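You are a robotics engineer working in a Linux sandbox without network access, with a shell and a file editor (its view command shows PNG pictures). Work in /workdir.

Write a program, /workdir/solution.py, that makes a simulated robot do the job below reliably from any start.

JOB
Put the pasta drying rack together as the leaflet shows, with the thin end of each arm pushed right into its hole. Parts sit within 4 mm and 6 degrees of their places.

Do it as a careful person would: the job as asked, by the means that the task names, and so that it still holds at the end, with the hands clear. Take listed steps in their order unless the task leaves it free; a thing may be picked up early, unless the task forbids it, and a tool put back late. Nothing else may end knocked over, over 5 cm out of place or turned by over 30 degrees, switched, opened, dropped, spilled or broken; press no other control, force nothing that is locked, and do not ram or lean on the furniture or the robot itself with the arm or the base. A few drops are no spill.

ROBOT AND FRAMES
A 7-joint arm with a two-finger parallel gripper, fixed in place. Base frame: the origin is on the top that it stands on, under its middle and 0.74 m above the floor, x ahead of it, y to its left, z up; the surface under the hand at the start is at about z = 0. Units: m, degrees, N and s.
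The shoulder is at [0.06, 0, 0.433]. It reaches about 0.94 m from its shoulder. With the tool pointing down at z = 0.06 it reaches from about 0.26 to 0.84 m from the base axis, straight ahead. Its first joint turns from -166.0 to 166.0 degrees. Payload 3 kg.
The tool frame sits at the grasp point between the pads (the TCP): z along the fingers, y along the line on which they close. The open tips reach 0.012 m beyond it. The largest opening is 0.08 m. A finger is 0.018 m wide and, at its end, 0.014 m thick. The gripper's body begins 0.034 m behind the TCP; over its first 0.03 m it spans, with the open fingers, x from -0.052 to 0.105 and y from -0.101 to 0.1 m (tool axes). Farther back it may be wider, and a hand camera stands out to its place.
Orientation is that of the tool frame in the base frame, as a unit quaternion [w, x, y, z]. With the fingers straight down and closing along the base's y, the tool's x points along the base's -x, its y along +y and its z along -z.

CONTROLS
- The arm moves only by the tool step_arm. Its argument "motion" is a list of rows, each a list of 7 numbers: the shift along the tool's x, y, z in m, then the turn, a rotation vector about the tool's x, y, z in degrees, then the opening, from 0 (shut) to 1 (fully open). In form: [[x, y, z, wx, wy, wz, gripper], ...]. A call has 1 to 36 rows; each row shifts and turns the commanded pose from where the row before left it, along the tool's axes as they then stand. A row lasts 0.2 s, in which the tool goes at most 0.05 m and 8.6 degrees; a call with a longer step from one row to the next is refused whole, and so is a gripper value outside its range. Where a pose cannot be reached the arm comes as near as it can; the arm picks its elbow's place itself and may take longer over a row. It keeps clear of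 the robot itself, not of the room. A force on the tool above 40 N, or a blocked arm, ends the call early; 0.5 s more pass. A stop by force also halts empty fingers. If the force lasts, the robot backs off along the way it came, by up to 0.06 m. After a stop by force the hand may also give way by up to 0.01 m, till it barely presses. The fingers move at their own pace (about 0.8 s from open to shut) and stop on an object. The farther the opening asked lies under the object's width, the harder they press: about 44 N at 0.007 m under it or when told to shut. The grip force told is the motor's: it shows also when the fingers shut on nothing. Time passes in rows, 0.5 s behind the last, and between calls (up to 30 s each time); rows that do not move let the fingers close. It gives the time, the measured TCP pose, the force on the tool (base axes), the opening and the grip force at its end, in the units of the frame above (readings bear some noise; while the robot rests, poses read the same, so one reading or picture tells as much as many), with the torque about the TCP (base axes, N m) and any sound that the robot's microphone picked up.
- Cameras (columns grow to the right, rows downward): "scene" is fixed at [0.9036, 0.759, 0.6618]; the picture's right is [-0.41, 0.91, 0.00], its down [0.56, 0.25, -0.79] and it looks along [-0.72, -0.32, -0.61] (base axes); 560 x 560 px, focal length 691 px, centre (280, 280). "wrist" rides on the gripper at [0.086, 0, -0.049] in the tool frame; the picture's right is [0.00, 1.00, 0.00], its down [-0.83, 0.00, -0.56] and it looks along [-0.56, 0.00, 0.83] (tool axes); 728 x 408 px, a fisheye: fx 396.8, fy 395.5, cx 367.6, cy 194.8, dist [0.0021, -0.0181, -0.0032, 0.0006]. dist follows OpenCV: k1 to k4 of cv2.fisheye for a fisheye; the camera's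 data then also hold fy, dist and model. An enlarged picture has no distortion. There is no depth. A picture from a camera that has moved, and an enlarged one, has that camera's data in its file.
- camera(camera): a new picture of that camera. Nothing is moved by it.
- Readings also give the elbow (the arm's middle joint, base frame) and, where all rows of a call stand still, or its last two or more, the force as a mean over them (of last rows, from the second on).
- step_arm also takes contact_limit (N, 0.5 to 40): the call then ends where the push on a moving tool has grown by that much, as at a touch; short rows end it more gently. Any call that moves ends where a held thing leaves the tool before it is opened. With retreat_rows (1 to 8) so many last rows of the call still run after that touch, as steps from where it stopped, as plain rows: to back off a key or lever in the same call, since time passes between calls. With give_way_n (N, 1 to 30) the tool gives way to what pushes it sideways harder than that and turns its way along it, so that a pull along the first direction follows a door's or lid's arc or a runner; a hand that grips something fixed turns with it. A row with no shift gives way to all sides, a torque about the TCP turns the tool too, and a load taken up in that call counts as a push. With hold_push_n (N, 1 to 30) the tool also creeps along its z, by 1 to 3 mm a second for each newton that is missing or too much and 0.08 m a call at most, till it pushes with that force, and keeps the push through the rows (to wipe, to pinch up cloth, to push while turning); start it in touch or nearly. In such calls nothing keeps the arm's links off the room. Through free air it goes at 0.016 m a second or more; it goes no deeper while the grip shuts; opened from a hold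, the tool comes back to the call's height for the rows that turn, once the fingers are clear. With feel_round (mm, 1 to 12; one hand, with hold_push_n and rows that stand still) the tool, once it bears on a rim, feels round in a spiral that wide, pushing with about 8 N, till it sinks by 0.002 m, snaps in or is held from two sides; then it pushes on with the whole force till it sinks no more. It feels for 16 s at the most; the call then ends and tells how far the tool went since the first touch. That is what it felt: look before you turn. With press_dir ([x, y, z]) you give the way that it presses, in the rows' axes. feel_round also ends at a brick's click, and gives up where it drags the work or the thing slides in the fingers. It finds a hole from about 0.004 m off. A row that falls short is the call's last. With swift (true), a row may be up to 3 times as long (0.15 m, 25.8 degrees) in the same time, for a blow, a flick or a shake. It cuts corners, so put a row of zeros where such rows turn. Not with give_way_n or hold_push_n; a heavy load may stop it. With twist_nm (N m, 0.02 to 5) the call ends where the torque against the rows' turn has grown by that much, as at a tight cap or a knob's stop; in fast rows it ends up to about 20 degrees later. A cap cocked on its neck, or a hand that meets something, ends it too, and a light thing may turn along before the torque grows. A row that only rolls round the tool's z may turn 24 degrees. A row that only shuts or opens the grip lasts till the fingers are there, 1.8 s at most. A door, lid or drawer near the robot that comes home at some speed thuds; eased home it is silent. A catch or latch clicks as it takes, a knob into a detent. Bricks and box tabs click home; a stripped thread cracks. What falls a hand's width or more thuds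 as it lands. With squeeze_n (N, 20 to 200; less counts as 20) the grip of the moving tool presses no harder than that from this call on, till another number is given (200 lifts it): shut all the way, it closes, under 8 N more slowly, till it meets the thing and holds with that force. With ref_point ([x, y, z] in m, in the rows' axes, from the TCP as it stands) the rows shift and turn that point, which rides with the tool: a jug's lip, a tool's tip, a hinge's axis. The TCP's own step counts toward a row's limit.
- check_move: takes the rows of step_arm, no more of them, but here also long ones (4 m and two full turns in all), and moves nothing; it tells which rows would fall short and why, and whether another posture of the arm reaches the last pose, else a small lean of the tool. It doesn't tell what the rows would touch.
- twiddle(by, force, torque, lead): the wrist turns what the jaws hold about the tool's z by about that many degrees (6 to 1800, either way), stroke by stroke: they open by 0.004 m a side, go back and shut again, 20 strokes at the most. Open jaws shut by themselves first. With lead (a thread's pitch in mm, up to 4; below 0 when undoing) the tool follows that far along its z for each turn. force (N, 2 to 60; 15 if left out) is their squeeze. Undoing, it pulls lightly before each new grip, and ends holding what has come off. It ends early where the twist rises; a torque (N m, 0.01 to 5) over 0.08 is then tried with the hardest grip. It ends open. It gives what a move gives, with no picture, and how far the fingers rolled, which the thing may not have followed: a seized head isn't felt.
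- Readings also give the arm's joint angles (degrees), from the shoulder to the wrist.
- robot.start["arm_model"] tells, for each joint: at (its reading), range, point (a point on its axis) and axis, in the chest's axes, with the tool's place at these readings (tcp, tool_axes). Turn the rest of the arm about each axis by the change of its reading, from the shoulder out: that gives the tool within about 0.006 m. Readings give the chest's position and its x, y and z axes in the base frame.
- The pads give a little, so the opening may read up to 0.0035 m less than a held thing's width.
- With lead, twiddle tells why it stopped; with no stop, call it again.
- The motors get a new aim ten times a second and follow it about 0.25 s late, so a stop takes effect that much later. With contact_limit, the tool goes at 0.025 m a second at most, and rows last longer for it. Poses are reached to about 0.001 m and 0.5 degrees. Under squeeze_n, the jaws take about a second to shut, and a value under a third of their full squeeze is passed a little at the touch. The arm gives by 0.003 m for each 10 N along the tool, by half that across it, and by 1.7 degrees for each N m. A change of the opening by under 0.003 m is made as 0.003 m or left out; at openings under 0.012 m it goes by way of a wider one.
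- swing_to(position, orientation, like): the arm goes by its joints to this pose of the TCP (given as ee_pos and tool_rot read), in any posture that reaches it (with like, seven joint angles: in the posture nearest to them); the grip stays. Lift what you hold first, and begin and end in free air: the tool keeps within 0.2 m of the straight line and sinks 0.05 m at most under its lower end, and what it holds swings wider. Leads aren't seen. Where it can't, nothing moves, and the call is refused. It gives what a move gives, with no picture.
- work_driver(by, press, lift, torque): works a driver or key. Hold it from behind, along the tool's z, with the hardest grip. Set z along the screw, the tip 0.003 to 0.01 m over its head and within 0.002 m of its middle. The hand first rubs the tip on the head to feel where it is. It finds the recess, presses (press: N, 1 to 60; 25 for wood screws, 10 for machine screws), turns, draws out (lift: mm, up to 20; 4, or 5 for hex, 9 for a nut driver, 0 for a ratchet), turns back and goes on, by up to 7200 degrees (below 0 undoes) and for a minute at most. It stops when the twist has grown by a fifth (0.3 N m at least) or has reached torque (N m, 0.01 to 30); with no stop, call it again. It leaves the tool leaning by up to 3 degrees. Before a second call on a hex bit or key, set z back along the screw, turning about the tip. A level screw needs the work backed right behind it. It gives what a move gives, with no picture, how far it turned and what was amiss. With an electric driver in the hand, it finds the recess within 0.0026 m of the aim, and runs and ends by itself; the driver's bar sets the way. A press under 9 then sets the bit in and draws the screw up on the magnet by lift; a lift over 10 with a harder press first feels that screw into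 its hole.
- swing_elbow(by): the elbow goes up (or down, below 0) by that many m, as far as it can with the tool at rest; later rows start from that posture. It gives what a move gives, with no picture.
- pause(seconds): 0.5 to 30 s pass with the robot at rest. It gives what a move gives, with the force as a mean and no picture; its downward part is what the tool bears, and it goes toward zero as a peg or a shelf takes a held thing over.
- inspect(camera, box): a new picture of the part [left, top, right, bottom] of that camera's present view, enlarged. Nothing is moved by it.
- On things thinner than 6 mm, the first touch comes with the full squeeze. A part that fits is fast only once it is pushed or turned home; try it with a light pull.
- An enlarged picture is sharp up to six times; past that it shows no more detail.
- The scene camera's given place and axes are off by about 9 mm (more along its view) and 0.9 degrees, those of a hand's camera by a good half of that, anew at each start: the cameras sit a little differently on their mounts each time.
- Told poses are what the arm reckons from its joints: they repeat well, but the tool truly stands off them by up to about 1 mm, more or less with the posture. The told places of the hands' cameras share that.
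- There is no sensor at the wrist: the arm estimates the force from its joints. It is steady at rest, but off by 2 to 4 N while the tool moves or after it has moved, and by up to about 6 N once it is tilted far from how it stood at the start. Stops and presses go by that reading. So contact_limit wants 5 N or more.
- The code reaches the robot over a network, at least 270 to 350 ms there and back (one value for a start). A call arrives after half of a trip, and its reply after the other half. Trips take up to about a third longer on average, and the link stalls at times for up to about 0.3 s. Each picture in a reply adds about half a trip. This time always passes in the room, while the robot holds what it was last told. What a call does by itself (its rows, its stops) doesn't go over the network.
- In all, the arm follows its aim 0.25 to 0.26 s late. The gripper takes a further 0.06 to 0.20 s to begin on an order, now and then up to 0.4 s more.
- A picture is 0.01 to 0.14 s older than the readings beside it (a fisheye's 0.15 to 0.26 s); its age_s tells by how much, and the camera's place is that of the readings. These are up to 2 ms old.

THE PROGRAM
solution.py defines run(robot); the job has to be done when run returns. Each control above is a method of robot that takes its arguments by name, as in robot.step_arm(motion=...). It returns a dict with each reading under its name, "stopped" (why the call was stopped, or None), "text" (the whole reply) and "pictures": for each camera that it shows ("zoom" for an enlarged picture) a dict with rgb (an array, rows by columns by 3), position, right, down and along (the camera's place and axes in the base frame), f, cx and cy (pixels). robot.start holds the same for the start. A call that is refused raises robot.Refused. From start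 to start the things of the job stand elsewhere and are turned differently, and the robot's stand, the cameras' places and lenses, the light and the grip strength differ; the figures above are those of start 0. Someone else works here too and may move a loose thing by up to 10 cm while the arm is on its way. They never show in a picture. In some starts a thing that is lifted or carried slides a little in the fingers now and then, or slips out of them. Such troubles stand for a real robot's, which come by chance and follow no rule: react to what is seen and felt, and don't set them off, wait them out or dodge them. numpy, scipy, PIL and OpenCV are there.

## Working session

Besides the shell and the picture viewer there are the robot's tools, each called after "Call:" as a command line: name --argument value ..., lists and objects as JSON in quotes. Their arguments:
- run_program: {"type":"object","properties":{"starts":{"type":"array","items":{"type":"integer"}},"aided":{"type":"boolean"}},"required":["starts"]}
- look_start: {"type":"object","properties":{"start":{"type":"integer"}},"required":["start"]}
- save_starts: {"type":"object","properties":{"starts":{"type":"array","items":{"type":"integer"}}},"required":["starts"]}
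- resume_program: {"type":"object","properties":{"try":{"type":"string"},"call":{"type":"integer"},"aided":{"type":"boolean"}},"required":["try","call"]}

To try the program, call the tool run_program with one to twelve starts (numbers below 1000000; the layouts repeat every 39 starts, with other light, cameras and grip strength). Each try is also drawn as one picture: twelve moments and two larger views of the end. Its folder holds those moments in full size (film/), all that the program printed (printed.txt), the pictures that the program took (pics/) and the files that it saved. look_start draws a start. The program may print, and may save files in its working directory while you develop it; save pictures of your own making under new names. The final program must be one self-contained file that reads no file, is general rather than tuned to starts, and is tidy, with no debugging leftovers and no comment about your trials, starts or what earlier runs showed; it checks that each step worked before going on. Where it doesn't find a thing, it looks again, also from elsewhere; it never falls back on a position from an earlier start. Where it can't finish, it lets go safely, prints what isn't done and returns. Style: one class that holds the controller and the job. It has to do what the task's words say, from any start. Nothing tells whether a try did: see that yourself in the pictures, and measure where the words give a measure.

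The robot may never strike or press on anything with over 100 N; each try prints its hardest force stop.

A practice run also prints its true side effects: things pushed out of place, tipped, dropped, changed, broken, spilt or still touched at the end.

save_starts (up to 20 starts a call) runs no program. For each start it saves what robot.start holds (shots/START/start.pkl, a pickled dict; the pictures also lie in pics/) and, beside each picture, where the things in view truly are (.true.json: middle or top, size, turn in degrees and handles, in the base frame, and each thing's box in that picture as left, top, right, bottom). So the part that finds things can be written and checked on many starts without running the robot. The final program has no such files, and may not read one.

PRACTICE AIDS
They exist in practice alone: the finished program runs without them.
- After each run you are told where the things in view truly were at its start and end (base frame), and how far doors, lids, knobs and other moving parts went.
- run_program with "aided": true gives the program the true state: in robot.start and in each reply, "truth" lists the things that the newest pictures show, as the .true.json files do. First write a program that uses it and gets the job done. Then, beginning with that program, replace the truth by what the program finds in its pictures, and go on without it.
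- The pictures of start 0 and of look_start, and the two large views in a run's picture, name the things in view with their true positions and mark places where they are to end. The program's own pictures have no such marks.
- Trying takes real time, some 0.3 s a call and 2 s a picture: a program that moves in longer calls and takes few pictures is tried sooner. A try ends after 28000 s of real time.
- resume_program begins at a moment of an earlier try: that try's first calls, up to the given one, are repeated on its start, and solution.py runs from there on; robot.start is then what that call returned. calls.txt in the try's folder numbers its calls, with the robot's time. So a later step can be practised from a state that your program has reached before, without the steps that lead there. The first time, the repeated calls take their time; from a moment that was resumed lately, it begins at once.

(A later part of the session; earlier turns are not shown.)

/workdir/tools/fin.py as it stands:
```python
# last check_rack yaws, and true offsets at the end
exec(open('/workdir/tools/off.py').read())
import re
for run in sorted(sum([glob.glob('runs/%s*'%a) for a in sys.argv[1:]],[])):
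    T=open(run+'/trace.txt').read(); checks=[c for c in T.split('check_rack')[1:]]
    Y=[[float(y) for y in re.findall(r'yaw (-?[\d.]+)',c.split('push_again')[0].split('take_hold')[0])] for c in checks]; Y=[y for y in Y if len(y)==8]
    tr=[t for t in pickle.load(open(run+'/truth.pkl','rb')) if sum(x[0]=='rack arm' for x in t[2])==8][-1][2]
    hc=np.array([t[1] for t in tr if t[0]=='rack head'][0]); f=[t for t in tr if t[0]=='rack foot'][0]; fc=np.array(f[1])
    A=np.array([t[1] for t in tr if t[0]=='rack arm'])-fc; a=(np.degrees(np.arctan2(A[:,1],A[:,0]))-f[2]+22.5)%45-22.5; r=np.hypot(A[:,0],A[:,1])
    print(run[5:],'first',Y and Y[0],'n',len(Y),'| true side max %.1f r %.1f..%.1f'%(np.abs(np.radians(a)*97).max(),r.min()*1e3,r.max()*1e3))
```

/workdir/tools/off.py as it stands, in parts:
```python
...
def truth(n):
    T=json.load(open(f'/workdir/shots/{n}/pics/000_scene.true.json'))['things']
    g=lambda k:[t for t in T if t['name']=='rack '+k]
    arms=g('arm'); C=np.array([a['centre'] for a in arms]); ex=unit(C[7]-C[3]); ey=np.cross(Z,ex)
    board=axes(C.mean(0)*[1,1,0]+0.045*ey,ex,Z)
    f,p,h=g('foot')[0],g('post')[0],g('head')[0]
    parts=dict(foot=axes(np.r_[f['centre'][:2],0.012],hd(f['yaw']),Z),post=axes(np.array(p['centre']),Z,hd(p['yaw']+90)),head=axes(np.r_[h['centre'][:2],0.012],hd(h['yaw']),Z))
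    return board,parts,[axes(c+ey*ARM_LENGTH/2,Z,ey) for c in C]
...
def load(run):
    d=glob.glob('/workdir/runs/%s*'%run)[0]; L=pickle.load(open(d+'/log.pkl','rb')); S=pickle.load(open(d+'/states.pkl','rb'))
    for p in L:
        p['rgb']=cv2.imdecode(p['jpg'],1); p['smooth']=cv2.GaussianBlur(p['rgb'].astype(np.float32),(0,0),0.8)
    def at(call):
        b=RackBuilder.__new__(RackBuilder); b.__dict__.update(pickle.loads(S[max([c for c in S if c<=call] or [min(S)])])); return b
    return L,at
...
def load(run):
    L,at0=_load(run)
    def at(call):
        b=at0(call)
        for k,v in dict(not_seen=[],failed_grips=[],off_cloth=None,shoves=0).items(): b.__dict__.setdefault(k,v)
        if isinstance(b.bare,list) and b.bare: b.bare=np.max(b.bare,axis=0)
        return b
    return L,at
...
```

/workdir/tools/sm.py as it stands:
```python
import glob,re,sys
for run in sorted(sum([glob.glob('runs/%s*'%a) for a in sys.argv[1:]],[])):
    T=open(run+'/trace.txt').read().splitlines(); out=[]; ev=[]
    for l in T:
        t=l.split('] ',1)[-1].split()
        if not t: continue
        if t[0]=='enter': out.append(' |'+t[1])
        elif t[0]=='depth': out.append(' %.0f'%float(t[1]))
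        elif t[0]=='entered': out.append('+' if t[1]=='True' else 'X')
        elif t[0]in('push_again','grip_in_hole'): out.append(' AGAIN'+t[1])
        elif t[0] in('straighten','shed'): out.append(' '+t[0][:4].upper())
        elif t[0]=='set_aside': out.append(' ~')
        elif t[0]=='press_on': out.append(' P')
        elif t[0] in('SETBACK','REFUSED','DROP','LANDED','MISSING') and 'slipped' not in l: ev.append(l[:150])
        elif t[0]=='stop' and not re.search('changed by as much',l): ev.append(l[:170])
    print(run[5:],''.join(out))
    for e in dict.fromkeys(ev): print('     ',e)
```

Call:
run_program --starts '[109,110,111,112,113,114,115,116,117,118,119,120]' --aided true

```text
start 109: the program ran to its end; ended at 652 s after 278 calls; force stops 0; side effects: none; picture: runs/046_start109/film.png
truly, at the start (base frame, m): rack foot middle [0.197, -0.448, 0.029], turned -91.0 degrees; rack post middle [0.355, -0.281, 0.025], turned -8.0 degrees; rack head middle [0.369, -0.469, 0.036], turned 152.0 degrees; rack arm middle [0.205, -0.303, 0.029], turned 179.0 degrees; rack arm middle [0.206, -0.258, 0.029], turned 179.0 degrees; rack arm middle [0.207, -0.213, 0.029], turned 179.0 degrees; rack arm middle [0.208, -0.168, 0.029], turned 179.0 degrees; rack arm middle [0.198, -0.593, 0.029], turned 179.0 degrees; rack arm middle [0.197, -0.638, 0.029], turned 179.0 degrees; rack arm middle [0.196, -0.683, 0.029], turned 179.0 degrees; rack arm middle [0.195, -0.728, 0.029], turned 179.0 degrees; drying rack board middle [0.247, -0.449, 0.014], turned -91.0 degrees; drying rack leaflet middle [0.52, -0.196, 0.133], turned -90.0 degrees; green t-shirt middle [0.533, -0.64, 0.032], its own corners (two of the hem, then the upper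 outer ends) [[0.454, -0.645, 0.001], [0.526, -0.636, 0.001], [0.583, -0.739, 0.001], [0.478, -0.564, 0.001]], the middle of its top edge [0.617, -0.663, 0.005], 21% lying open
truly, at the end (base frame, m): rack foot middle [0.197, -0.448, 0.029], turned -91.0 degrees; rack post middle [0.197, -0.448, 0.136], turned 89.0 degrees; rack head middle [0.197, -0.448, 0.25], turned 179.0 degrees; rack arm middle [0.294, -0.45, 0.262], turned -1.0 degrees; rack arm middle [0.126, -0.515, 0.262], turned -136.0 degrees; rack arm middle [0.128, -0.378, 0.262], turned 134.0 degrees; rack arm middle [0.267, -0.38, 0.262], turned 44.0 degrees; rack arm middle [0.265, -0.519, 0.262], turned -46.0 degrees; rack arm middle [0.199, -0.35, 0.262], turned 89.0 degrees; rack arm middle [0.099, -0.445, 0.262], turned 178.0 degrees; rack arm middle [0.194, -0.546, 0.262], turned -91.0 degrees; drying rack board middle [0.247, -0.449, 0.014], turned -91.0 degrees
The rack is put together.
refused [] calls 278 time 651.7 cpu 111

start 110: the program ran to its end; ended at 621 s after 273 calls; force stops 0; side effects: none; picture: runs/046_start110/film.png
truly, at the start (base frame, m): rack foot middle [0.553, 0.246, 0.029], turned 4.0 degrees; rack post middle [0.373, 0.39, 0.025], turned 86.0 degrees; rack head middle [0.556, 0.43, 0.036], turned 110.0 degrees; rack arm middle [0.408, 0.242, 0.029], turned -86.0 degrees; rack arm middle [0.364, 0.239, 0.029], turned -86.0 degrees; rack arm middle [0.319, 0.236, 0.029], turned -86.0 degrees; rack arm middle [0.274, 0.233, 0.029], turned -86.0 degrees; rack arm middle [0.698, 0.261, 0.029], turned -86.0 degrees; rack arm middle [0.743, 0.264, 0.029], turned -86.0 degrees; rack arm middle [0.788, 0.267, 0.029], turned -86.0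 degrees; rack arm middle [0.833, 0.27, 0.029], turned -86.0 degrees; drying rack leaflet middle [0.25, 0.58, 0.133], turned 0.0 degrees
truly, at the end (base frame, m): rack foot middle [0.553, 0.246, 0.029], turned 4.0 degrees; rack post middle [0.553, 0.246, 0.136], turned 94.0 degrees; rack head middle [0.553, 0.246, 0.25], turned 94.0 degrees; rack arm middle [0.455, 0.237, 0.262], turned -175.0 degrees; rack arm middle [0.479, 0.31, 0.262], turned 138.0 degrees; rack arm middle [0.489, 0.172, 0.262], turned -131.0 degrees; rack arm middle [0.617, 0.32, 0.262], turned 49.0 degrees; rack arm middle [0.651, 0.252, 0.262], turned 3.0 degrees; rack arm middle [0.56, 0.148, 0.262], turned -86.0 degrees; rack arm middle [0.545, 0.343, 0.262], turned 95.0 degrees; rack arm middle [0.626, 0.181, 0.262], turned -41.0 degrees; drying rack board middle [0.55, 0.296, 0.014], turned 4.0 degrees
The rack is put together.
refused [] calls 273 time 620.0 cpu 104

start 111: the program ran to its end; ended at 765 s after 331 calls; force stops 0; side effects: none; picture: runs/046_start111/film.png
truly, at the start (base frame, m): rack foot middle [0.249, 0.501, 0.029], turned -89.0 degrees; rack post middle [0.402, 0.673, 0.025], turned -7.0 degrees; rack head middle [0.421, 0.502, 0.036], turned 105.0 degrees; rack arm middle [0.252, 0.646, 0.029], turned -179.0 degrees; rack arm middle [0.252, 0.691, 0.029], turned -179.0 degrees; rack arm middle [0.252, 0.736, 0.029], turned -179.0 degrees; rack arm middle [0.251, 0.781, 0.029], turned -179.0 degrees; rack arm middle [0.255, 0.356, 0.029], turned -179.0 degrees; rack arm middle [0.256, 0.311, 0.029], turned -179.0 degrees; rack arm middle [0.256, 0.266, 0.029], turned -179.0 degrees; rack arm middle [0.256, 0.221, 0.029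], turned -179.0 degrees
truly, at the end (base frame, m): rack foot middle [0.249, 0.501, 0.029], turned -89.0 degrees; rack post middle [0.249, 0.501, 0.136], turned -180.0 degrees; rack head middle [0.249, 0.502, 0.25], turned 90.0 degrees; rack arm middle [0.347, 0.502, 0.262], turned 0.0 degrees; rack arm middle [0.179, 0.57, 0.262], turned 136.0 degrees; rack arm middle [0.318, 0.433, 0.262], turned -45.0 degrees; rack arm middle [0.317, 0.572, 0.262], turned 46.0 degrees; rack arm middle [0.251, 0.404, 0.262], turned -89.0 degrees; rack arm middle [0.151, 0.502, 0.262], turned 180.0 degrees; rack arm middle [0.25, 0.6, 0.262], turned 89.0 degrees; rack arm middle [0.18, 0.432, 0.262], turned -134.0 degrees; drying rack board middle [0.299, 0.502, 0.014], turned -89.0 degrees
The rack is put together.
refused [] calls 331 time 763.9 cpu 140

start 112: the program ran to its end; ended at 718 s after 312 calls; force stops 0; side effects: none; picture: runs/046_start112/film.png
truly, at the start (base frame, m): rack foot middle [0.517, 0.236, 0.029], turned 91.0 degrees; rack post middle [0.38, 0.41, 0.025], turned 82.0 degrees; rack head middle [0.746, 0.419, 0.036], turned -45.0 degrees; rack arm middle [0.406, 0.26, 0.029], turned -90.0 degrees; rack arm middle [0.361, 0.26, 0.029], turned -90.0 degrees; rack arm middle [0.316, 0.26, 0.029], turned -90.0 degrees; rack arm middle [0.271, 0.26, 0.029], turned -90.0 degrees; rack arm middle [0.696, 0.26, 0.029], turned -90.0 degrees; rack arm middle [0.741, 0.26, 0.029], turned -90.0 degrees; rack arm middle [0.786, 0.26, 0.029], turned -90.0 degrees; rack arm middle [0.831, 0.26, 0.029], turned -90.0 degrees; drying rack board middle [0.55, 0.305, 0.014], turned 0.0 degrees
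truly, at the end (base frame, m): rack foot middle [0.517, 0.236, 0.029], turned 91.0 degrees; rack post middle [0.517, 0.236, 0.136], turned 91.0 degrees; rack head middle [0.517, 0.236, 0.25], turned -89.0 degrees; rack arm middle [0.588, 0.167, 0.262], turned -44.0 degrees; rack arm middle [0.448, 0.305, 0.262], turned 135.0 degrees; rack arm middle [0.448, 0.166, 0.262], turned -135.0 degrees; rack arm middle [0.585, 0.306, 0.262], turned 47.0 degrees; rack arm middle [0.515, 0.333, 0.262], turned 91.0 degrees; rack arm middle [0.615, 0.238, 0.262], turned 2.0 degrees; rack arm middle [0.419, 0.236, 0.262], turned 180.0 degrees; rack arm middle [0.519, 0.138, 0.262], turned -89.0 degrees; drying rack board middle [0.55, 0.305, 0.014], turned 0.0 degrees
[251] The arm isn't where it was.
The rack is put together.
refused [] calls 312 time 717.5 cpu 124

start 113: the program ran to its end; ended at 661 s after 281 calls; force stops 0; side effects: none; picture: runs/046_start113/film.png
truly, at the start (base frame, m): rack foot middle [0.555, 0.244, 0.029], turned -3.0 degrees; rack post middle [0.394, 0.408, 0.025], turned 85.0 degrees; rack head middle [0.706, 0.401, 0.036], turned 19.0 degrees; rack arm middle [0.411, 0.257, 0.029], turned -93.0 degrees; rack arm middle [0.366, 0.26, 0.029], turned -93.0 degrees; rack arm middle [0.321, 0.263, 0.029], turned -93.0 degrees; rack arm middle [0.276, 0.265, 0.029], turned -93.0 degrees; rack arm middle [0.7, 0.24, 0.029], turned -93.0 degrees; rack arm middle [0.745, 0.237, 0.029], turned -93.0 degrees; rack arm middle [0.79, 0.235, 0.029], turned -93.0 degrees; rack arm middle [0.835, 0.232, 0.029], turned -93.0 degrees; drying rack board middle [0.558, 0.294, 0.014], turned -3.0 degrees; green t-shirt middle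 [0.641, 0.583, 0.032], its own corners (two of the hem, then the upper outer ends) [[0.646, 0.504, 0.001], [0.637, 0.576, 0.001], [0.739, 0.632, 0.001], [0.564, 0.528, 0.001]], the middle of its top edge [0.663, 0.667, 0.005], 21% lying open
truly, at the end (base frame, m): rack foot middle [0.555, 0.244, 0.029], turned -3.0 degrees; rack post middle [0.555, 0.244, 0.136], turned 87.0 degrees; rack head middle [0.555, 0.243, 0.25], turned -3.0 degrees; rack arm middle [0.457, 0.249, 0.262], turned 177.0 degrees; rack arm middle [0.627, 0.309, 0.262], turned 42.0 degrees; rack arm middle [0.482, 0.178, 0.262], turned -138.0 degrees; rack arm middle [0.49, 0.317, 0.262], turned 131.0 degrees; rack arm middle [0.56, 0.341, 0.262], turned 87.0 degrees; rack arm middle [0.653, 0.237, 0.262], turned -3.0 degrees; rack arm middle [0.55, 0.146, 0.262], turned -93.0 degrees; rack arm middle [0.62, 0.17, 0.262], turned -48.0 degrees; drying rack board middle [0.558, 0.294, 0.014], turned -3.0 degrees
The rack is put together.
refused [] calls 281 time 660.0 cpu 113

start 114: the program ran to its end; ended at 2706 s after 732 calls; force stops 0; side effects: none; picture: runs/046_start114/film.png
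truly, at the start (base frame, m): rack foot middle [0.521, 0.222, 0.029], turned 166.0 degrees; rack post middle [0.335, 0.37, 0.025], turned 92.0 degrees; rack head middle [0.572, 0.39, 0.036], turned 164.0 degrees; rack arm middle [0.361, 0.22, 0.029], turned -90.0 degrees; rack arm middle [0.316, 0.22, 0.029], turned -90.0 degrees; rack arm middle [0.271, 0.22, 0.029], turned -90.0 degrees; rack arm middle [0.226, 0.22, 0.029], turned -90.0 degrees; rack arm middle [0.651, 0.222, 0.029], turned -90.0 degrees; rack arm middle [0.696, 0.222, 0.029], turned -90.0 degrees; rack arm middle [0.741, 0.222, 0.029], turned -90.0 degrees; rack arm middle [0.786, 0.222, 0.029], turned -90.0 degrees
truly, at the end (base frame, m): rack foot middle [0.522, 0.222, 0.029], turned 166.0 degrees; rack post middle [0.522, 0.222, 0.136], turned 166.0 degrees; rack head middle [0.521, 0.222, 0.25], turned 166.0 degrees; rack arm middle [0.47, 0.306, 0.262], turned 121.0 degrees; rack arm middle [0.438, 0.171, 0.262], turned -149.0 degrees; rack arm middle [0.605, 0.272, 0.262], turned 30.0 degrees; rack arm middle [0.572, 0.139, 0.262], turned -59.0 degrees; rack arm middle [0.617, 0.2, 0.262], turned -13.0 degrees; rack arm middle [0.497, 0.127, 0.262], turned -104.0 degrees; rack arm middle [0.544, 0.317, 0.262], turned 77.0 degrees; rack arm middle [0.427, 0.247, 0.262], turned 165.0 degrees; drying rack board middle [0.505, 0.266, 0.014], turned 0.0 degrees; drying rack leaflet middle [0.3, 0.532, 0.133], turned 0.0 degrees
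[174] The arm slipped out of the fingers.
[245] The arm isn't where it was.
[270] The arm isn't where it was.
[317] The arm isn't where it was.
[386] The arm isn't where it was.
[427] No loose arm can be taken.
[472] The arm isn't where it was.
[512] No loose arm can be taken.
[560] The arm isn't where it was.
[608] The arm isn't where it was.
[648] No loose arm can be taken.
The rack is put together.
refused [] calls 732 time 2705.5 cpu 1464

start 115: the program ran to its end; ended at 646 s after 277 calls; force stops 0; side effects: none; picture: runs/046_start115/film.png
truly, at the start (base frame, m): rack foot middle [0.548, 0.271, 0.029], turned -134.0 degrees; rack post middle [0.778, 0.285, 0.025], turned -49.0 degrees; rack head middle [0.605, 0.126, 0.036], turned -152.0 degrees; rack arm middle [0.652, 0.371, 0.029], turned 136.0 degrees; rack arm middle [0.683, 0.403, 0.029], turned 136.0 degrees; rack arm middle [0.715, 0.436, 0.029], turned 136.0 degrees; rack arm middle [0.746, 0.468, 0.029], turned 136.0 degrees; rack arm middle [0.45, 0.163, 0.029], turned 136.0 degrees; rack arm middle [0.419, 0.131, 0.029], turned 136.0 degrees; rack arm middle [0.387, 0.099, 0.029], turned 136.0 degrees; rack arm middle [0.356, 0.066, 0.029], turned 136.0 degrees
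truly, at the end (base frame, m): rack foot middle [0.548, 0.271, 0.029], turned -134.0 degrees; rack post middle [0.548, 0.271, 0.136], turned 136.0 degrees; rack head middle [0.548, 0.271, 0.25], turned -134.0 degrees; rack arm middle [0.477, 0.339, 0.262], turned 136.0 degrees; rack arm middle [0.618, 0.203, 0.262], turned -45.0 degrees; rack arm middle [0.45, 0.269, 0.262], turned -179.0 degrees; rack arm middle [0.646, 0.273, 0.262], turned 1.0 degrees; rack arm middle [0.481, 0.199, 0.262], turned -133.0 degrees; rack arm middle [0.616, 0.341, 0.262], turned 46.0 degrees; rack arm middle [0.548, 0.369, 0.262], turned 90.0 degrees; rack arm middle [0.549, 0.173, 0.262], turned -89.0 degrees; drying rack board middle [0.584, 0.236, 0.014], turned -134.0 degrees
The rack is put together.
refused [] calls 277 time 645.4 cpu 113

start 116: the program ran to its end; ended at 675 s after 293 calls; force stops 0; side effects: none; picture: runs/046_start116/film.png
truly, at the start (base frame, m): rack foot middle [0.525, 0.238, 0.029], turned 2.0 degrees; rack post middle [0.35, 0.387, 0.025], turned 88.0 degrees; rack head middle [0.619, 0.38, 0.036], turned 1.0 degrees; rack arm middle [0.38, 0.238, 0.029], turned -88.0 degrees; rack arm middle [0.335, 0.237, 0.029], turned -88.0 degrees; rack arm middle [0.29, 0.235, 0.029], turned -88.0 degrees; rack arm middle [0.245, 0.234, 0.029], turned -88.0 degrees; rack arm middle [0.67, 0.247, 0.029], turned -88.0 degrees; rack arm middle [0.715, 0.248, 0.029], turned -88.0 degrees; rack arm middle [0.76, 0.25, 0.029], turned -88.0 degrees; rack arm middle [0.805, 0.251, 0.029], turned -88.0 degrees; drying rack board middle [0.523, 0.288, 0.014], turned 2.0 degrees; drying rack leaflet middle [0.252, 0.573, 0.133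], turned 0.0 degrees; green t-shirt middle [0.641, 0.583, 0.032], its own corners (two of the hem, then the upper outer ends) [[0.646, 0.504, 0.001], [0.637, 0.576, 0.001], [0.739, 0.632, 0.001], [0.564, 0.528, 0.001]], the middle of its top edge [0.663, 0.667, 0.005], 21% lying open
truly, at the end (base frame, m): rack foot middle [0.525, 0.237, 0.029], turned 2.0 degrees; rack post middle [0.525, 0.237, 0.136], turned 92.0 degrees; rack head middle [0.525, 0.237, 0.25], turned 2.0 degrees; rack arm middle [0.522, 0.335, 0.262], turned 92.0 degrees; rack arm middle [0.455, 0.305, 0.262], turned 136.0 degrees; rack arm middle [0.459, 0.164, 0.262], turned -132.0 degrees; rack arm middle [0.597, 0.171, 0.262], turned -43.0 degrees; rack arm middle [0.623, 0.241, 0.262], turned 2.0 degrees; rack arm middle [0.528, 0.139, 0.262], turned -88.0 degrees; rack arm middle [0.427, 0.235, 0.262], turned -179.0 degrees; rack arm middle [0.592, 0.309, 0.262], turned 46.0 degrees; drying rack board middle [0.523, 0.288, 0.014], turned 2.0 degrees
The rack is put together.
refused [] calls 293 time 674.4 cpu 115

start 117: the program ran to its end; ended at 667 s after 279 calls; force stops 0; side effects: none; picture: runs/046_start117/film.png
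truly, at the start (base frame, m): rack foot middle [0.246, 0.516, 0.029], turned -130.0 degrees; rack post middle [0.003, 0.489, 0.025], turned 136.0 degrees; rack head middle [0.132, 0.633, 0.036], turned -167.0 degrees; rack arm middle [0.13, 0.406, 0.029], turned -43.0 degrees; rack arm middle [0.1, 0.373, 0.029], turned -43.0 degrees; rack arm middle [0.069, 0.34, 0.029], turned -43.0 degrees; rack arm middle [0.038, 0.307, 0.029], turned -43.0 degrees; rack arm middle [0.328, 0.618, 0.029], turned -43.0 degrees; rack arm middle [0.359, 0.651, 0.029], turned -43.0 degrees; rack arm middle [0.389, 0.684, 0.029], turned -43.0 degrees; rack arm middle [0.42, 0.717, 0.029], turned -43.0 degrees
truly, at the end (base frame, m): rack foot middle [0.246, 0.516, 0.029], turned -130.0 degrees; rack post middle [0.246, 0.516, 0.136], turned 140.0 degrees; rack head middle [0.247, 0.516, 0.25], turned 140.0 degrees; rack arm middle [0.183, 0.442, 0.262], turned -131.0 degrees; rack arm middle [0.24, 0.614, 0.262], turned 94.0 degrees; rack arm middle [0.149, 0.507, 0.262], turned -175.0 degrees; rack arm middle [0.257, 0.418, 0.262], turned -84.0 degrees; rack arm middle [0.321, 0.452, 0.262], turned -40.0 degrees; rack arm middle [0.171, 0.578, 0.262], turned 140.0 degrees; rack arm middle [0.309, 0.591, 0.262], turned 50.0 degrees; rack arm middle [0.344, 0.525, 0.262], turned 5.0 degrees; drying rack board middle [0.196, 0.542, 0.014], turned 47.0 degrees
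The rack is put together.
refused [] calls 279 time 666.3 cpu 136

start 118: the program ran to its end; ended at 656 s after 284 calls; force stops 0; side effects: none; picture: runs/046_start118/film.png
truly, at the start (base frame, m): rack foot middle [0.533, 0.25, 0.029], turned -3.0 degrees; rack post middle [0.37, 0.412, 0.025], turned 84.0 degrees; rack head middle [0.654, 0.429, 0.036], turned -80.0 degrees; rack arm middle [0.388, 0.261, 0.029], turned -93.0 degrees; rack arm middle [0.344, 0.263, 0.029], turned -93.0 degrees; rack arm middle [0.299, 0.265, 0.029], turned -93.0 degrees; rack arm middle [0.254, 0.267, 0.029], turned -93.0 degrees; rack arm middle [0.678, 0.248, 0.029], turned -93.0 degrees; rack arm middle [0.723, 0.246, 0.029], turned -93.0 degrees; rack arm middle [0.768, 0.244, 0.029], turned -93.0 degrees; rack arm middle [0.813, 0.242, 0.029], turned -93.0 degrees; drying rack leaflet middle [0.245, 0.58, 0.133], turned -1.0 degrees; drying rack board middle [0.535, 0.3, 0.014], turned -3.0 degrees
truly, at the end (base frame, m): rack foot middle [0.533, 0.25, 0.029], turned -3.0 degrees; rack post middle [0.533, 0.25, 0.136], turned 87.0 degrees; rack head middle [0.532, 0.25, 0.25], turned -93.0 degrees; rack arm middle [0.529, 0.152, 0.262], turned -92.0 degrees; rack arm middle [0.461, 0.183, 0.262], turned -137.0 degrees; rack arm middle [0.466, 0.322, 0.262], turned 132.0 degrees; rack arm middle [0.605, 0.315, 0.262], turned 42.0 degrees; rack arm middle [0.435, 0.256, 0.262], turned 176.0 degrees; rack arm middle [0.63, 0.246, 0.262], turned -2.0 degrees; rack arm middle [0.537, 0.348, 0.262], turned 87.0 degrees; rack arm middle [0.598, 0.177, 0.262], turned -48.0 degrees; drying rack board middle [0.535, 0.3, 0.014], turned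 -3.0 degrees
The rack is put together.
refused [] calls 284 time 655.1 cpu 114

start 119: the program ran to its end; ended at 623 s after 260 calls; force stops 0; side effects: none; picture: runs/046_start119/film.png
truly, at the start (base frame, m): rack foot middle [0.566, 0.204, 0.029], turned -1.0 degrees; rack post middle [0.4, 0.362, 0.025], turned 87.0 degrees; rack head middle [0.72, 0.366, 0.036], turned 145.0 degrees; rack arm middle [0.422, 0.212, 0.029], turned -91.0 degrees; rack arm middle [0.377, 0.213, 0.029], turned -91.0 degrees; rack arm middle [0.332, 0.213, 0.029], turned -91.0 degrees; rack arm middle [0.287, 0.214, 0.029], turned -91.0 degrees; rack arm middle [0.712, 0.206, 0.029], turned -91.0 degrees; rack arm middle [0.757, 0.205, 0.029], turned -91.0 degrees; rack arm middle [0.802, 0.204, 0.029], turned -91.0 degrees; rack arm middle [0.847, 0.203, 0.029], turned -91.0 degrees; drying rack leaflet middle [0.25, 0.53, 0.133], turned 0.0 degrees; drying rack board middle [0.567, 0.254, 0.014], turned -1.0 degrees
truly, at the end (base frame, m): rack foot middle [0.566, 0.204, 0.029], turned -1.0 degrees; rack post middle [0.566, 0.204, 0.136], turned 89.0 degrees; rack head middle [0.567, 0.203, 0.25], turned 179.0 degrees; rack arm middle [0.469, 0.205, 0.262], turned 179.0 degrees; rack arm middle [0.637, 0.271, 0.262], turned 44.0 degrees; rack arm middle [0.497, 0.134, 0.262], turned -135.0 degrees; rack arm middle [0.499, 0.274, 0.262], turned 134.0 degrees; rack arm middle [0.568, 0.301, 0.262], turned 90.0 degrees; rack arm middle [0.664, 0.202, 0.262], turned -1.0 degrees; rack arm middle [0.563, 0.106, 0.262], turned -92.0 degrees; rack arm middle [0.634, 0.133, 0.262], turned -46.0 degrees; drying rack board middle [0.567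, 0.254, 0.014], turned -1.0 degrees
The rack is put together.
refused [] calls 260 time 622.6 cpu 103

start 120: the program ran to its end; ended at 692 s after 302 calls; force stops 0; side effects: none; picture: runs/046_start120/film.png
truly, at the start (base frame, m): rack foot middle [0.61, 0.153, 0.029], turned -2.0 degrees; rack post middle [0.445, 0.314, 0.025], turned 81.0 degrees; rack head middle [0.644, 0.322, 0.036], turned -141.0 degrees; rack arm middle [0.465, 0.163, 0.029], turned -92.0 degrees; rack arm middle [0.42, 0.165, 0.029], turned -92.0 degrees; rack arm middle [0.375, 0.167, 0.029], turned -92.0 degrees; rack arm middle [0.331, 0.168, 0.029], turned -92.0 degrees; rack arm middle [0.755, 0.153, 0.029], turned -92.0 degrees; rack arm middle [0.8, 0.151, 0.029], turned -92.0 degrees; rack arm middle [0.845, 0.15, 0.029], turned -92.0 degrees; rack arm middle [0.89, 0.148, 0.029], turned -92.0 degrees
truly, at the end (base frame, m): rack foot middle [0.61, 0.153, 0.029], turned -2.0 degrees; rack post middle [0.61, 0.153, 0.136], turned 88.0 degrees; rack head middle [0.61, 0.153, 0.25], turned 178.0 degrees; rack arm middle [0.612, 0.251, 0.262], turned 89.0 degrees; rack arm middle [0.543, 0.225, 0.262], turned 133.0 degrees; rack arm middle [0.538, 0.087, 0.262], turned -138.0 degrees; rack arm middle [0.681, 0.22, 0.262], turned 44.0 degrees; rack arm middle [0.512, 0.157, 0.262], turned 178.0 degrees; rack arm middle [0.708, 0.151, 0.262], turned -1.0 degrees; rack arm middle [0.606, 0.055, 0.262], turned -92.0 degrees; rack arm middle [0.677, 0.082, 0.262], turned -46.0 degrees; drying rack board middle [0.611, 0.203, 0.014], turned -2.0 degrees
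The rack is put together.
refused [] calls 302 time 691.5 cpu 111
```

```bash
cd /workdir; cp -r src bak/src_046; python3 tools/sm.py 046 | cut -c1-260; python3 tools/fin.py 046; grep -n "plan\|SETBACK\|shove\|held \|set_aside\|stock \[\|look_closely" runs/046_start114/trace.txt | cut -c1-200 | sed -n 14,140p
```

```text
046_start109  P P ~ |6 7+ 16 ~ |2 7+ 16 |4 8+ 18 |0 7+ 16 |3 8+ 18 |5 8+ 17 |1 8+ 17 |7 7+ 16
046_start110  P P P ~ |6 8+ 16 |4 8+ 17 |2 7+ 17 |0 8+ 16 |1 7+ 16 |3 7+ 16 |5 8+ 23 |7 7+ 16
046_start111  P P P ~ ~ |2 6+ 16 ~ |4 8+ 24 |6 7+ 16 |0 7+ 17 |7 8+ 16 |1 7+ 16 |3 7+ 16 |5 7+ 16
046_start112  P P ~ |6 8+ 17 |2 5+ 11 13 16 |4 7+ 17 |0 7+ 17 |3 7+ 17 |1 7+ 17 |5 8+ 0 0 0 |7 7+ 16 AGAIN6 18
      [251 590s p55] SETBACK The arm isn't where it was.
046_start113  P P P ~ |2 7+ 16 |6 6+ 18 |0 7+ 17 |4 6+ 15 16 |1 8+ 20 |3 7+ 17 |5 8+ 18 |7 7+ 16 AGAIN2 18
046_start114  P P ~ |0 7+ 16 |2 7+ 17 |4 7+ 16 |6 7+ 16 |5 7+ 16 |7 7+ 17 |3 8+ 17 ~ |1 7+ 16
      [174 420s p34]    stop the held thing left the tool; the commanded pose is now the measured o z 52.6 F [-0.2, 2.0, -1.4] w 0.0 
      [245 576s p49] SETBACK The arm isn't where it was.
      [270 624s p54] SETBACK The arm isn't where it was.
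      [317 828s p65] SETBACK The arm isn't where it was.
      [386 1107s p81] SETBACK The arm isn't where it was.
      [427 1273s p91] SETBACK No loose arm can be taken.
      [472 1486s p102] SETBACK The arm isn't where it was.
      [512 1672s p112] SETBACK No loose arm can be taken.
      [560 1938s p123] SETBACK The arm isn't where it was.
      [608 2165s p134] SETBACK The arm isn't where it was.
      [648 2375s p144] SETBACK No loose arm can be taken.
046_start115  P P ~ ~ |2 7+ 16 |6 8+ 16 |4 7+ 17 |0 7+ 16 |5 8+ 18 |1 7+ 16 |7 7+ 16 |3 8+ 16
046_start116  P P ~ |2 3 4+ 12 12 17 |4 6+ 15 16 |6 7+ 16 |0 7+ 16 |3 8+ 16 |7 8+ 16 |5 7+ 15 14 15 |1 7+ 16 AGAIN2 17
046_start117  P P P ~ |2 7+ 16 |6 7+ 16 |4 1 9+ 14 16 |0 7+ 17 |3 8+ 17 |5 7+ 18 |1 7+ 17 |7 7+ 16
046_start118  P P P ~ |2 7+ 16 |6 7+ 18 |4 7+ 17 |0 8+ 17 |1 7+ 16 |3 7+ 16 |5 7+ 18 |7 6+ 16
046_start119  P P ~ |4 7+ 16 |2 7+ 16 |6 7+ 16 |0 7+ 17 |1 7+ 16 |5 7+ 17 |3 7+ 16 |7 6+ 16
046_start120  P P P ~ |2 8+ 16 |4 8+ 16 |6 8+ 16 |0 8+ 16 |3 8+ 16 |5 7+ 18 |1 6+ 17 |7 7+ 16 AGAIN4 19 AGAIN6 18
046_start109 first [-0.1, 0.3, 0.3, 0.8, 0.1, 0.9, -0.1, -0.0] n 1 | true side max 1.3 r 97.0..98.3
046_start110 first [-0.5, 0.2, 1.0, -0.2, 1.6, 1.0, 0.8, -0.0] n 1 | true side max 2.1 r 97.3..98.4
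046_start111 first [1.3, -0.2, -0.3, 0.5, -1.2, 0.0, -0.5, 0.2] n 1 | true side max 2.7 r 96.9..99.0
046_start112 first [0.8, 0.3, 0.2, -1.0, -0.9, -0.6, -2.2, -0.1] n 2 | true side max 1.7 r 97.0..99.0
046_start113 first [0.1, 0.6, -2.2, -0.3, -0.0, 0.6, 1.0, 0.3] n 2 | true side max 1.8 r 97.0..98.5
046_start114 first [0.9, 0.4, -1.3, 0.2, -0.3, 0.6, 0.9, -0.5] n 1 | true side max 1.6 r 96.9..98.8
046_start115 first [1.7, -0.1, -0.3, -0.1, -0.1, -1.1, 0.5, 0.2] n 1 | true side max 1.8 r 97.6..98.4
046_start116 first [0.1, 0.1, -1.8, -1.1, -0.6, 1.4, 0.0, 0.7] n 2 | true side max 2.0 r 97.6..98.4
046_start117 first [0.5, -1.1, 0.6, 0.2, -0.8, 1.3, -0.6, 0.3] n 1 | true side max 2.5 r 97.2..98.6
046_start118 first [0.4, -0.3, -0.3, 0.0, -1.1, 0.7, 0.6, -0.4] n 1 | true side max 1.6 r 97.0..98.4
046_start119 first [0.5, 0.1, 0.6, 0.1, 0.6, 1.4, -1.2, -0.1] n 1 | true side max 2.4 r 96.9..98.3
046_start120 first [0.9, 0.3, 1.1, 0.1, -1.9, -0.9, -1.8, 0.2] n 3 | true side max 1.4 r 97.6..98.4
39:[85 204s p14]    held True 0.0091 [62.  0. 23.  0. 72.  0.] [ 0.24 -0.04  0.03]
52:[99 234s p18]    plan [ 0.28 -0.04]>2 [ 0.19 -0.04]>4 [ 0.15 -0.04]>6 [-0.14 -0.05]>1 [-0.19 -0.04]>3 [-0.23 -0.05]>7 [ 0.18 -0.3 ]>5
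54:[103 250s p19]    fit look_closely arm 0.93 [ 0.  -0.2 -1.3 -0.1 -0.   0. ]
55:[103 250s p19]    fit look_closely arm 0.93 [ 0.  0. -0.  0. -0. -0.]
56:[106 259s p19]    held True 0.0091 [62.  0. 23.  0. 72.  0.] [ 0.28 -0.04  0.03]
69:[120 290s p23]    plan [ 0.19 -0.04]>4 [ 0.15 -0.04]>6 [-0.14 -0.05]>5 [-0.19 -0.04]>1 [-0.23 -0.05]>3 [ 0.18 -0.3 ]>7
71:[124 306s p24]    fit look_closely arm 0.90 [ 0.   0.  -1.1 -0.2 -0.   0. ]
72:[124 306s p24]    fit look_closely arm 0.91 [ 0.  0.  0. -0. -0. -0.]
73:[127 315s p24]    held True 0.0091 [57.  0. 36.  0. 60.  0.] [ 0.19 -0.04  0.03]
86:[141 342s p28]    plan [ 0.15 -0.04]>6 [-0.14 -0.05]>1 [-0.19 -0.04]>3 [-0.23 -0.05]>7 [ 0.18 -0.3 ]>5
88:[145 353s p29]    fit look_closely arm 0.89 [ 0.  -0.2 -1.  -0.1 -0.   0. ]
89:[145 353s p29]    fit look_closely arm 0.89 [ 0. -0.  0.  0. -0.  0.]
90:[148 362s p29]    held True 0.0087 [57.  0. 38.  0. 60.  0.] [ 0.15 -0.04  0.03]
103:[162 388s p33]    plan [-0.14 -0.05]>5 [-0.19 -0.04]>1 [-0.23 -0.05]>3 [ 0.18 -0.3 ]>7
105:[169 404s p34]    fit look_closely arm 0.92 [ 0.   0.5 -0.5 -0.1 -0.  -0. ]
106:[169 404s p34]    fit look_closely arm 0.92 [ 0.  0. -0.  0. -0. -0.]
107:[172 413s p34]    held True 0.0091 [62.  0. 23.  0. 72.  0.] [-0.14 -0.04  0.03]
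109:[174 420s p34]    stop the held thing left the tool; the commanded pose is now the measured o z 52.6 F [-0.2, 2.0, -1.4] w 0.0 
110:[174 420s p34] SETBACK The arm slipped out of the fingers.
122:[192 450s p38]    stock ['foot', 'post', 'head'] 4 fixed {'post', 'head'} {0, 2, 4, 6} mount [  4.1   1.7 -11.1   0.6  -0.2  -0.1]
123:[192 450s p38]    plan [ 0.18 -0.29]>5 [-0.19 -0.05]>1 [-0.11 -0.15]>7 [-0.23 -0.05]>3
125:[197 467s p39]    fit look_closely arm 0.87 [-0.   1.1 -0.8 -0.1  0.  -0. ]
126:[197 467s p39]    fit look_closely arm 0.87 [-0. -0. -0.  0.  0. -0.]
127:[200 476s p39]    held True 0.0087 [62.  0. 31.  0. 72.  0.] [ 0.18 -0.29  0.01]
140:[215 508s p43]    plan [-0.23 -0.05]>7 [-0.11 -0.15]>1 [-0.19 -0.05]>3
142:[221 524s p44]    fit look_closely arm 0.84 [ 0.   0.2 -1.5 -0.1  0.  -0. ]
143:[221 524s p44]    fit look_closely arm 0.84 [ 0.  0. -0. -0.  0. -0.]
144:[224 533s p44]    held True 0.0087 [66.  0.  8.  0. 86.  0.] [-0.23 -0.04  0.03]
157:[240 564s p48]    plan [-0.11 -0.15]>1 [-0.19 -0.05]>3
159:[245 576s p49]    fit look_closely arm 0.55 [ 0.   0.5  1.1 -0.5 -0.  -0. ]
160:[245 576s p49]    fit look_closely arm 0.80 [  -2.6   -0.5 -169.   179.8   -0.    -0.2]
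161:[245 576s p49]    fit look_closely arm 0.84 [ 2.6 -0.  -0.   0.   1.4  0. ]
162:[245 576s p49] SETBACK The arm isn't where it was.
174:[263 607s p53]    stock ['foot', 'post', 'head'] 2 fixed {'post', 'head'} {0, 2, 4, 5, 6, 7} mount [  4.1   1.7 -11.1   0.6  -0.2  -0.1]
175:[263 607s p53]    plan [-0.11 -0.15]>1 [-0.19 -0.05]>3
177:[270 624s p54]    fit look_closely arm 0.66 [-0.   0.4  3.3 -0.5 -0.   0. ]
178:[270 624s p54]    fit look_closely arm 0.87 [  -5.1   -1.2 -169.3  179.5   -0.1   -0.2]
179:[270 624s p54]    fit look_closely arm 0.88 [ 1.7 -0.  -0.3  0.   1.1  0. ]
180:[270 624s p54] SETBACK The arm isn't where it was.
192:[311 798s p64]    stock ['foot', 'post', 'head'] 2 fixed {'post', 'head'} {0, 2, 4, 5, 6, 7} mount [  4.1   1.7 -11.1   0.6  -0.2  -0.1]
193:[311 798s p64]    plan [-0.12 -0.19]>1 [-0.19 -0.04]>3
195:[317 828s p65]    fit look_closely arm 0.20 [ 0.   3.6  0.   0.  -0.   0. ]
196:[317 828s p65]    fit look_closely arm 0.22 [ 0.1  3.5  0.   0.1  0.  -0. ]
197:[317 828s p65] SETBACK The arm isn't where it was.
210:[356 1010s p75]    stock ['foot', 'post', 'head'] 2 fixed {'post', 'head'} {0, 2, 4, 5, 6, 7} mount [  4.1   1.7 -11.1   0.6  -0.2  -0.1]
211:[356 1010s p75]    plan [-0.19 -0.04]>3 [-0.12 -0.2 ]>1
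213:[363 1049s p76]    fit look_closely arm 0.88 [ 0.  -0.3 -0.8  0.1  0.   0. ]
214:[363 1049s p76]    fit look_closely arm 0.88 [ 0.  0.  0. -0.  0.  0.]
215:[366 1057s p76]    held True 0.0084 [66.  0.  8.  0. 86.  0.] [-0.19 -0.04  0.03]
228:[381 1091s p80]    plan [-0.12 -0.2 ]>1
230:[386 1107s p81]    fit look_closely arm 0.29 [ 0.  10.2 -0.3  0.1  0.  -0. ]
231:[386 1107s p81]    fit look_closely arm 0.31 [ 0.9 10.  -0.3  0.8 -0.   0. ]
232:[386 1107s p81] SETBACK The arm isn't where it was.
245:[427 1273s p91]    stock ['foot', 'post', 'head'] 0 fixed {'post', 'head'} {0, 2, 3, 4, 5, 6, 7} mount [  4.1   1.7 -11.1   0.6  -0.2  -0.1]
246:[427 1273s p91]    plan
247:[427 1273s p91] SETBACK No loose arm can be taken.
258:[465 1449s p101]    stock ['foot', 'post', 'head'] 1 fixed {'post', 'head'} {0, 2, 3, 4, 5, 6, 7} mount [  4.1   1.7 -11.1   0.6  -0.2  -0.1]
259:[465 1449s p101]    plan [-0.12 -0.16]>1*
261:[472 1486s p102]    fit look_closely arm 0.33 [ 0.   9.9  0.1  1.6 -0.  -0. ]
262:[472 1486s p102]    fit look_closely arm 0.36 [ 0.6  9.7  0.4  1.7 -0.1 -0. ]
263:[472 1486s p102] SETBACK The arm isn't where it was.
276:[512 1672s p112]    stock ['foot', 'post', 'head'] 0 fixed {'post', 'head'} {0, 2, 3, 4, 5, 6, 7} mount [  4.1   1.7 -11.1   0.6  -0.2  -0.1]
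277:[512 1672s p112]    plan
278:[512 1672s p112] SETBACK No loose arm can be taken.
289:[551 1889s p122]    stock ['foot', 'post', 'head'] 1 fixed {'post', 'head'} {0, 2, 3, 4, 5, 6, 7} mount [  4.1   1.7 -11.1   0.6  -0.2  -0.1]
290:[551 1889s p122]    plan [-0.12 -0.16]>1*
292:[560 1938s p123]    fit look_closely arm 0.36 [ 0.  11.5 -1.2  1.1 -0.  -0. ]
293:[560 1938s p123]    fit look_closely arm 0.39 [-0.5 11.  -0.7  1.3  0.2 -0. ]
294:[560 1938s p123] SETBACK The arm isn't where it was.
307:[600 2132s p133]    stock ['foot', 'post', 'head'] 1 fixed {'post', 'head'} {0, 2, 3, 4, 5, 6, 7} mount [  4.1   1.7 -11.1   0.6  -0.2  -0.1]
308:[600 2132s p133]    plan [-0.12 -0.18]>1
310:[608 2165s p134]    fit look_closely arm 0.22 [ 0.  -2.3 -1.2 -1.7 -0.   0. ]
311:[608 2165s p134]    fit look_closely arm 0.24 [-0.2 -2.1 -0.  -1.8 -0.2  0. ]
312:[608 2165s p134] SETBACK The arm isn't where it was.
325:[648 2375s p144]    stock ['foot', 'post', 'head'] 0 fixed {'post', 'head'} {0, 2, 3, 4, 5, 6, 7} mount [  4.1   1.7 -11.1   0.6  -0.2  -0.1]
326:[648 2375s p144]    plan
327:[648 2375s p144] SETBACK No loose arm can be taken.
338:[683 2563s p153]    stock ['foot', 'post', 'head'] 1 fixed {'post', 'head'} {0, 2, 3, 4, 5, 6, 7} mount [  4.1   1.7 -11.1   0.6  -0.2  -0.1]
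339:[683 2563s p153]    plan [-0.1  -0.15]>1*
341:[692 2616s p154]    fit look_closely arm 0.55 [ 0.  -9.7  4.4  2.9 -0.   0. ]
342:[692 2616s p154]    fit look_closely arm 0.63 [ 5.1 -9.1  1.7  2.9 -1.2 -0. ]
343:[692 2616s p154]    fit look_closely arm 0.57 [ 0.  -0.  -5.5  0.  -0.   0. ]
344:[692 2616s p154]    fit look_closely arm 0.64 [ 3.4  0.4 -1.6  0.  -1.6  0. ]
345:[695 2627s p154]    held True 0.0091 [76.  0. 88.  0. 46.  0.] [-0.1  -0.15  0.01]
346:[696 2629s p154] set_aside
350:[705 2648s p155]    plan [-0.18 -0.3 ]>1
352:[708 2652s p156]    fit look_closely arm 0.82 [-0.   0.3 -2.6 -0.1  0.   0. ]
353:[708 2652s p156]    fit look_closely arm 0.88 [-0.  -0.  -3.9  0.   0.   0. ]
354:[708 2652s p156]    held True 0.022 None [-0.18 -0.29  0.01]
355:[708 2652s p156]    plan [-0.17 -0.29]>1
357:[711 2657s p157]    fit look_closely arm 0.86 [-0.   0.  -0.1 -0.   0.  -0. ]
358:[711 2657s p157]    fit look_closely arm 0.86 [-0.  0.  0.  0.  0.  0.]
359:[714 2666s p157]    held True 0.0087 [63.  0. 31.  0. 72.  0.] [-0.17 -0.29  0.01]
```

```bash
cd /workdir; cat tools/lm.py; python3 tools/lm.py 2 408 046_start114:49,54,65,81,102,154; python3 - <<'E'
import pickle
T=pickle.load(open('/workdir/runs/046_start114/truth.pkl','rb'))
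last=None
for n,k,t in T:
    a=[(c,y) for nm,c,y in t if nm=='rack arm' and c[2]<0.1 and c[1]<0.2 and c[0]<0.5]
    if a and a!=last and n>170: print(n,k,a); last=a
E
```

```text
# lm.py cols size run:pic ...
exec(open('tools/off.py').read())
ims=[]; R={}
for a in sys.argv[3:]:
    run,ks=a.split(':'); L,at=load(run)
    for i in map(int,ks.split(',')):
        p=L[i-1]; b=at(p['call']); b.mount=p['mount'] if p['call']>9 else at(12).mount
        im=draw(b,p,p.get('fits',[]),int(sys.argv[2])); cv2.putText(im,'%s:%d'%(run[-2:],i),(4,16),0,0.55,(0,255,255),1); ims.append(im)
montage(ims,int(sys.argv[1]))
174 swing_to [([0.392, 0.118, 0.017], -110.0)]
175 step_arm [([0.399, 0.115, 0.017], -103.0)]
380 step_arm [([0.399, 0.114, 0.017], -103.0)]
695 step_arm [([0.398, 0.115, 0.017], -103.0)]
696 step_arm [([0.398, 0.115, 0.072], -103.0)]
698 swing_to [([0.333, -0.029, 0.067], 0.0)]
699 pause [([0.334, -0.029, 0.067], 0.0)]
700 camera [([0.333, -0.029, 0.067], 0.0)]
701 step_arm [([0.332, -0.029, 0.025], 0.0)]
702 step_arm [([0.333, -0.029, 0.014], 0.0)]
704 step_arm [([0.333, -0.029, 0.005], 0.0)]
715 step_arm [([0.333, -0.029, 0.06], 0.0)]
```

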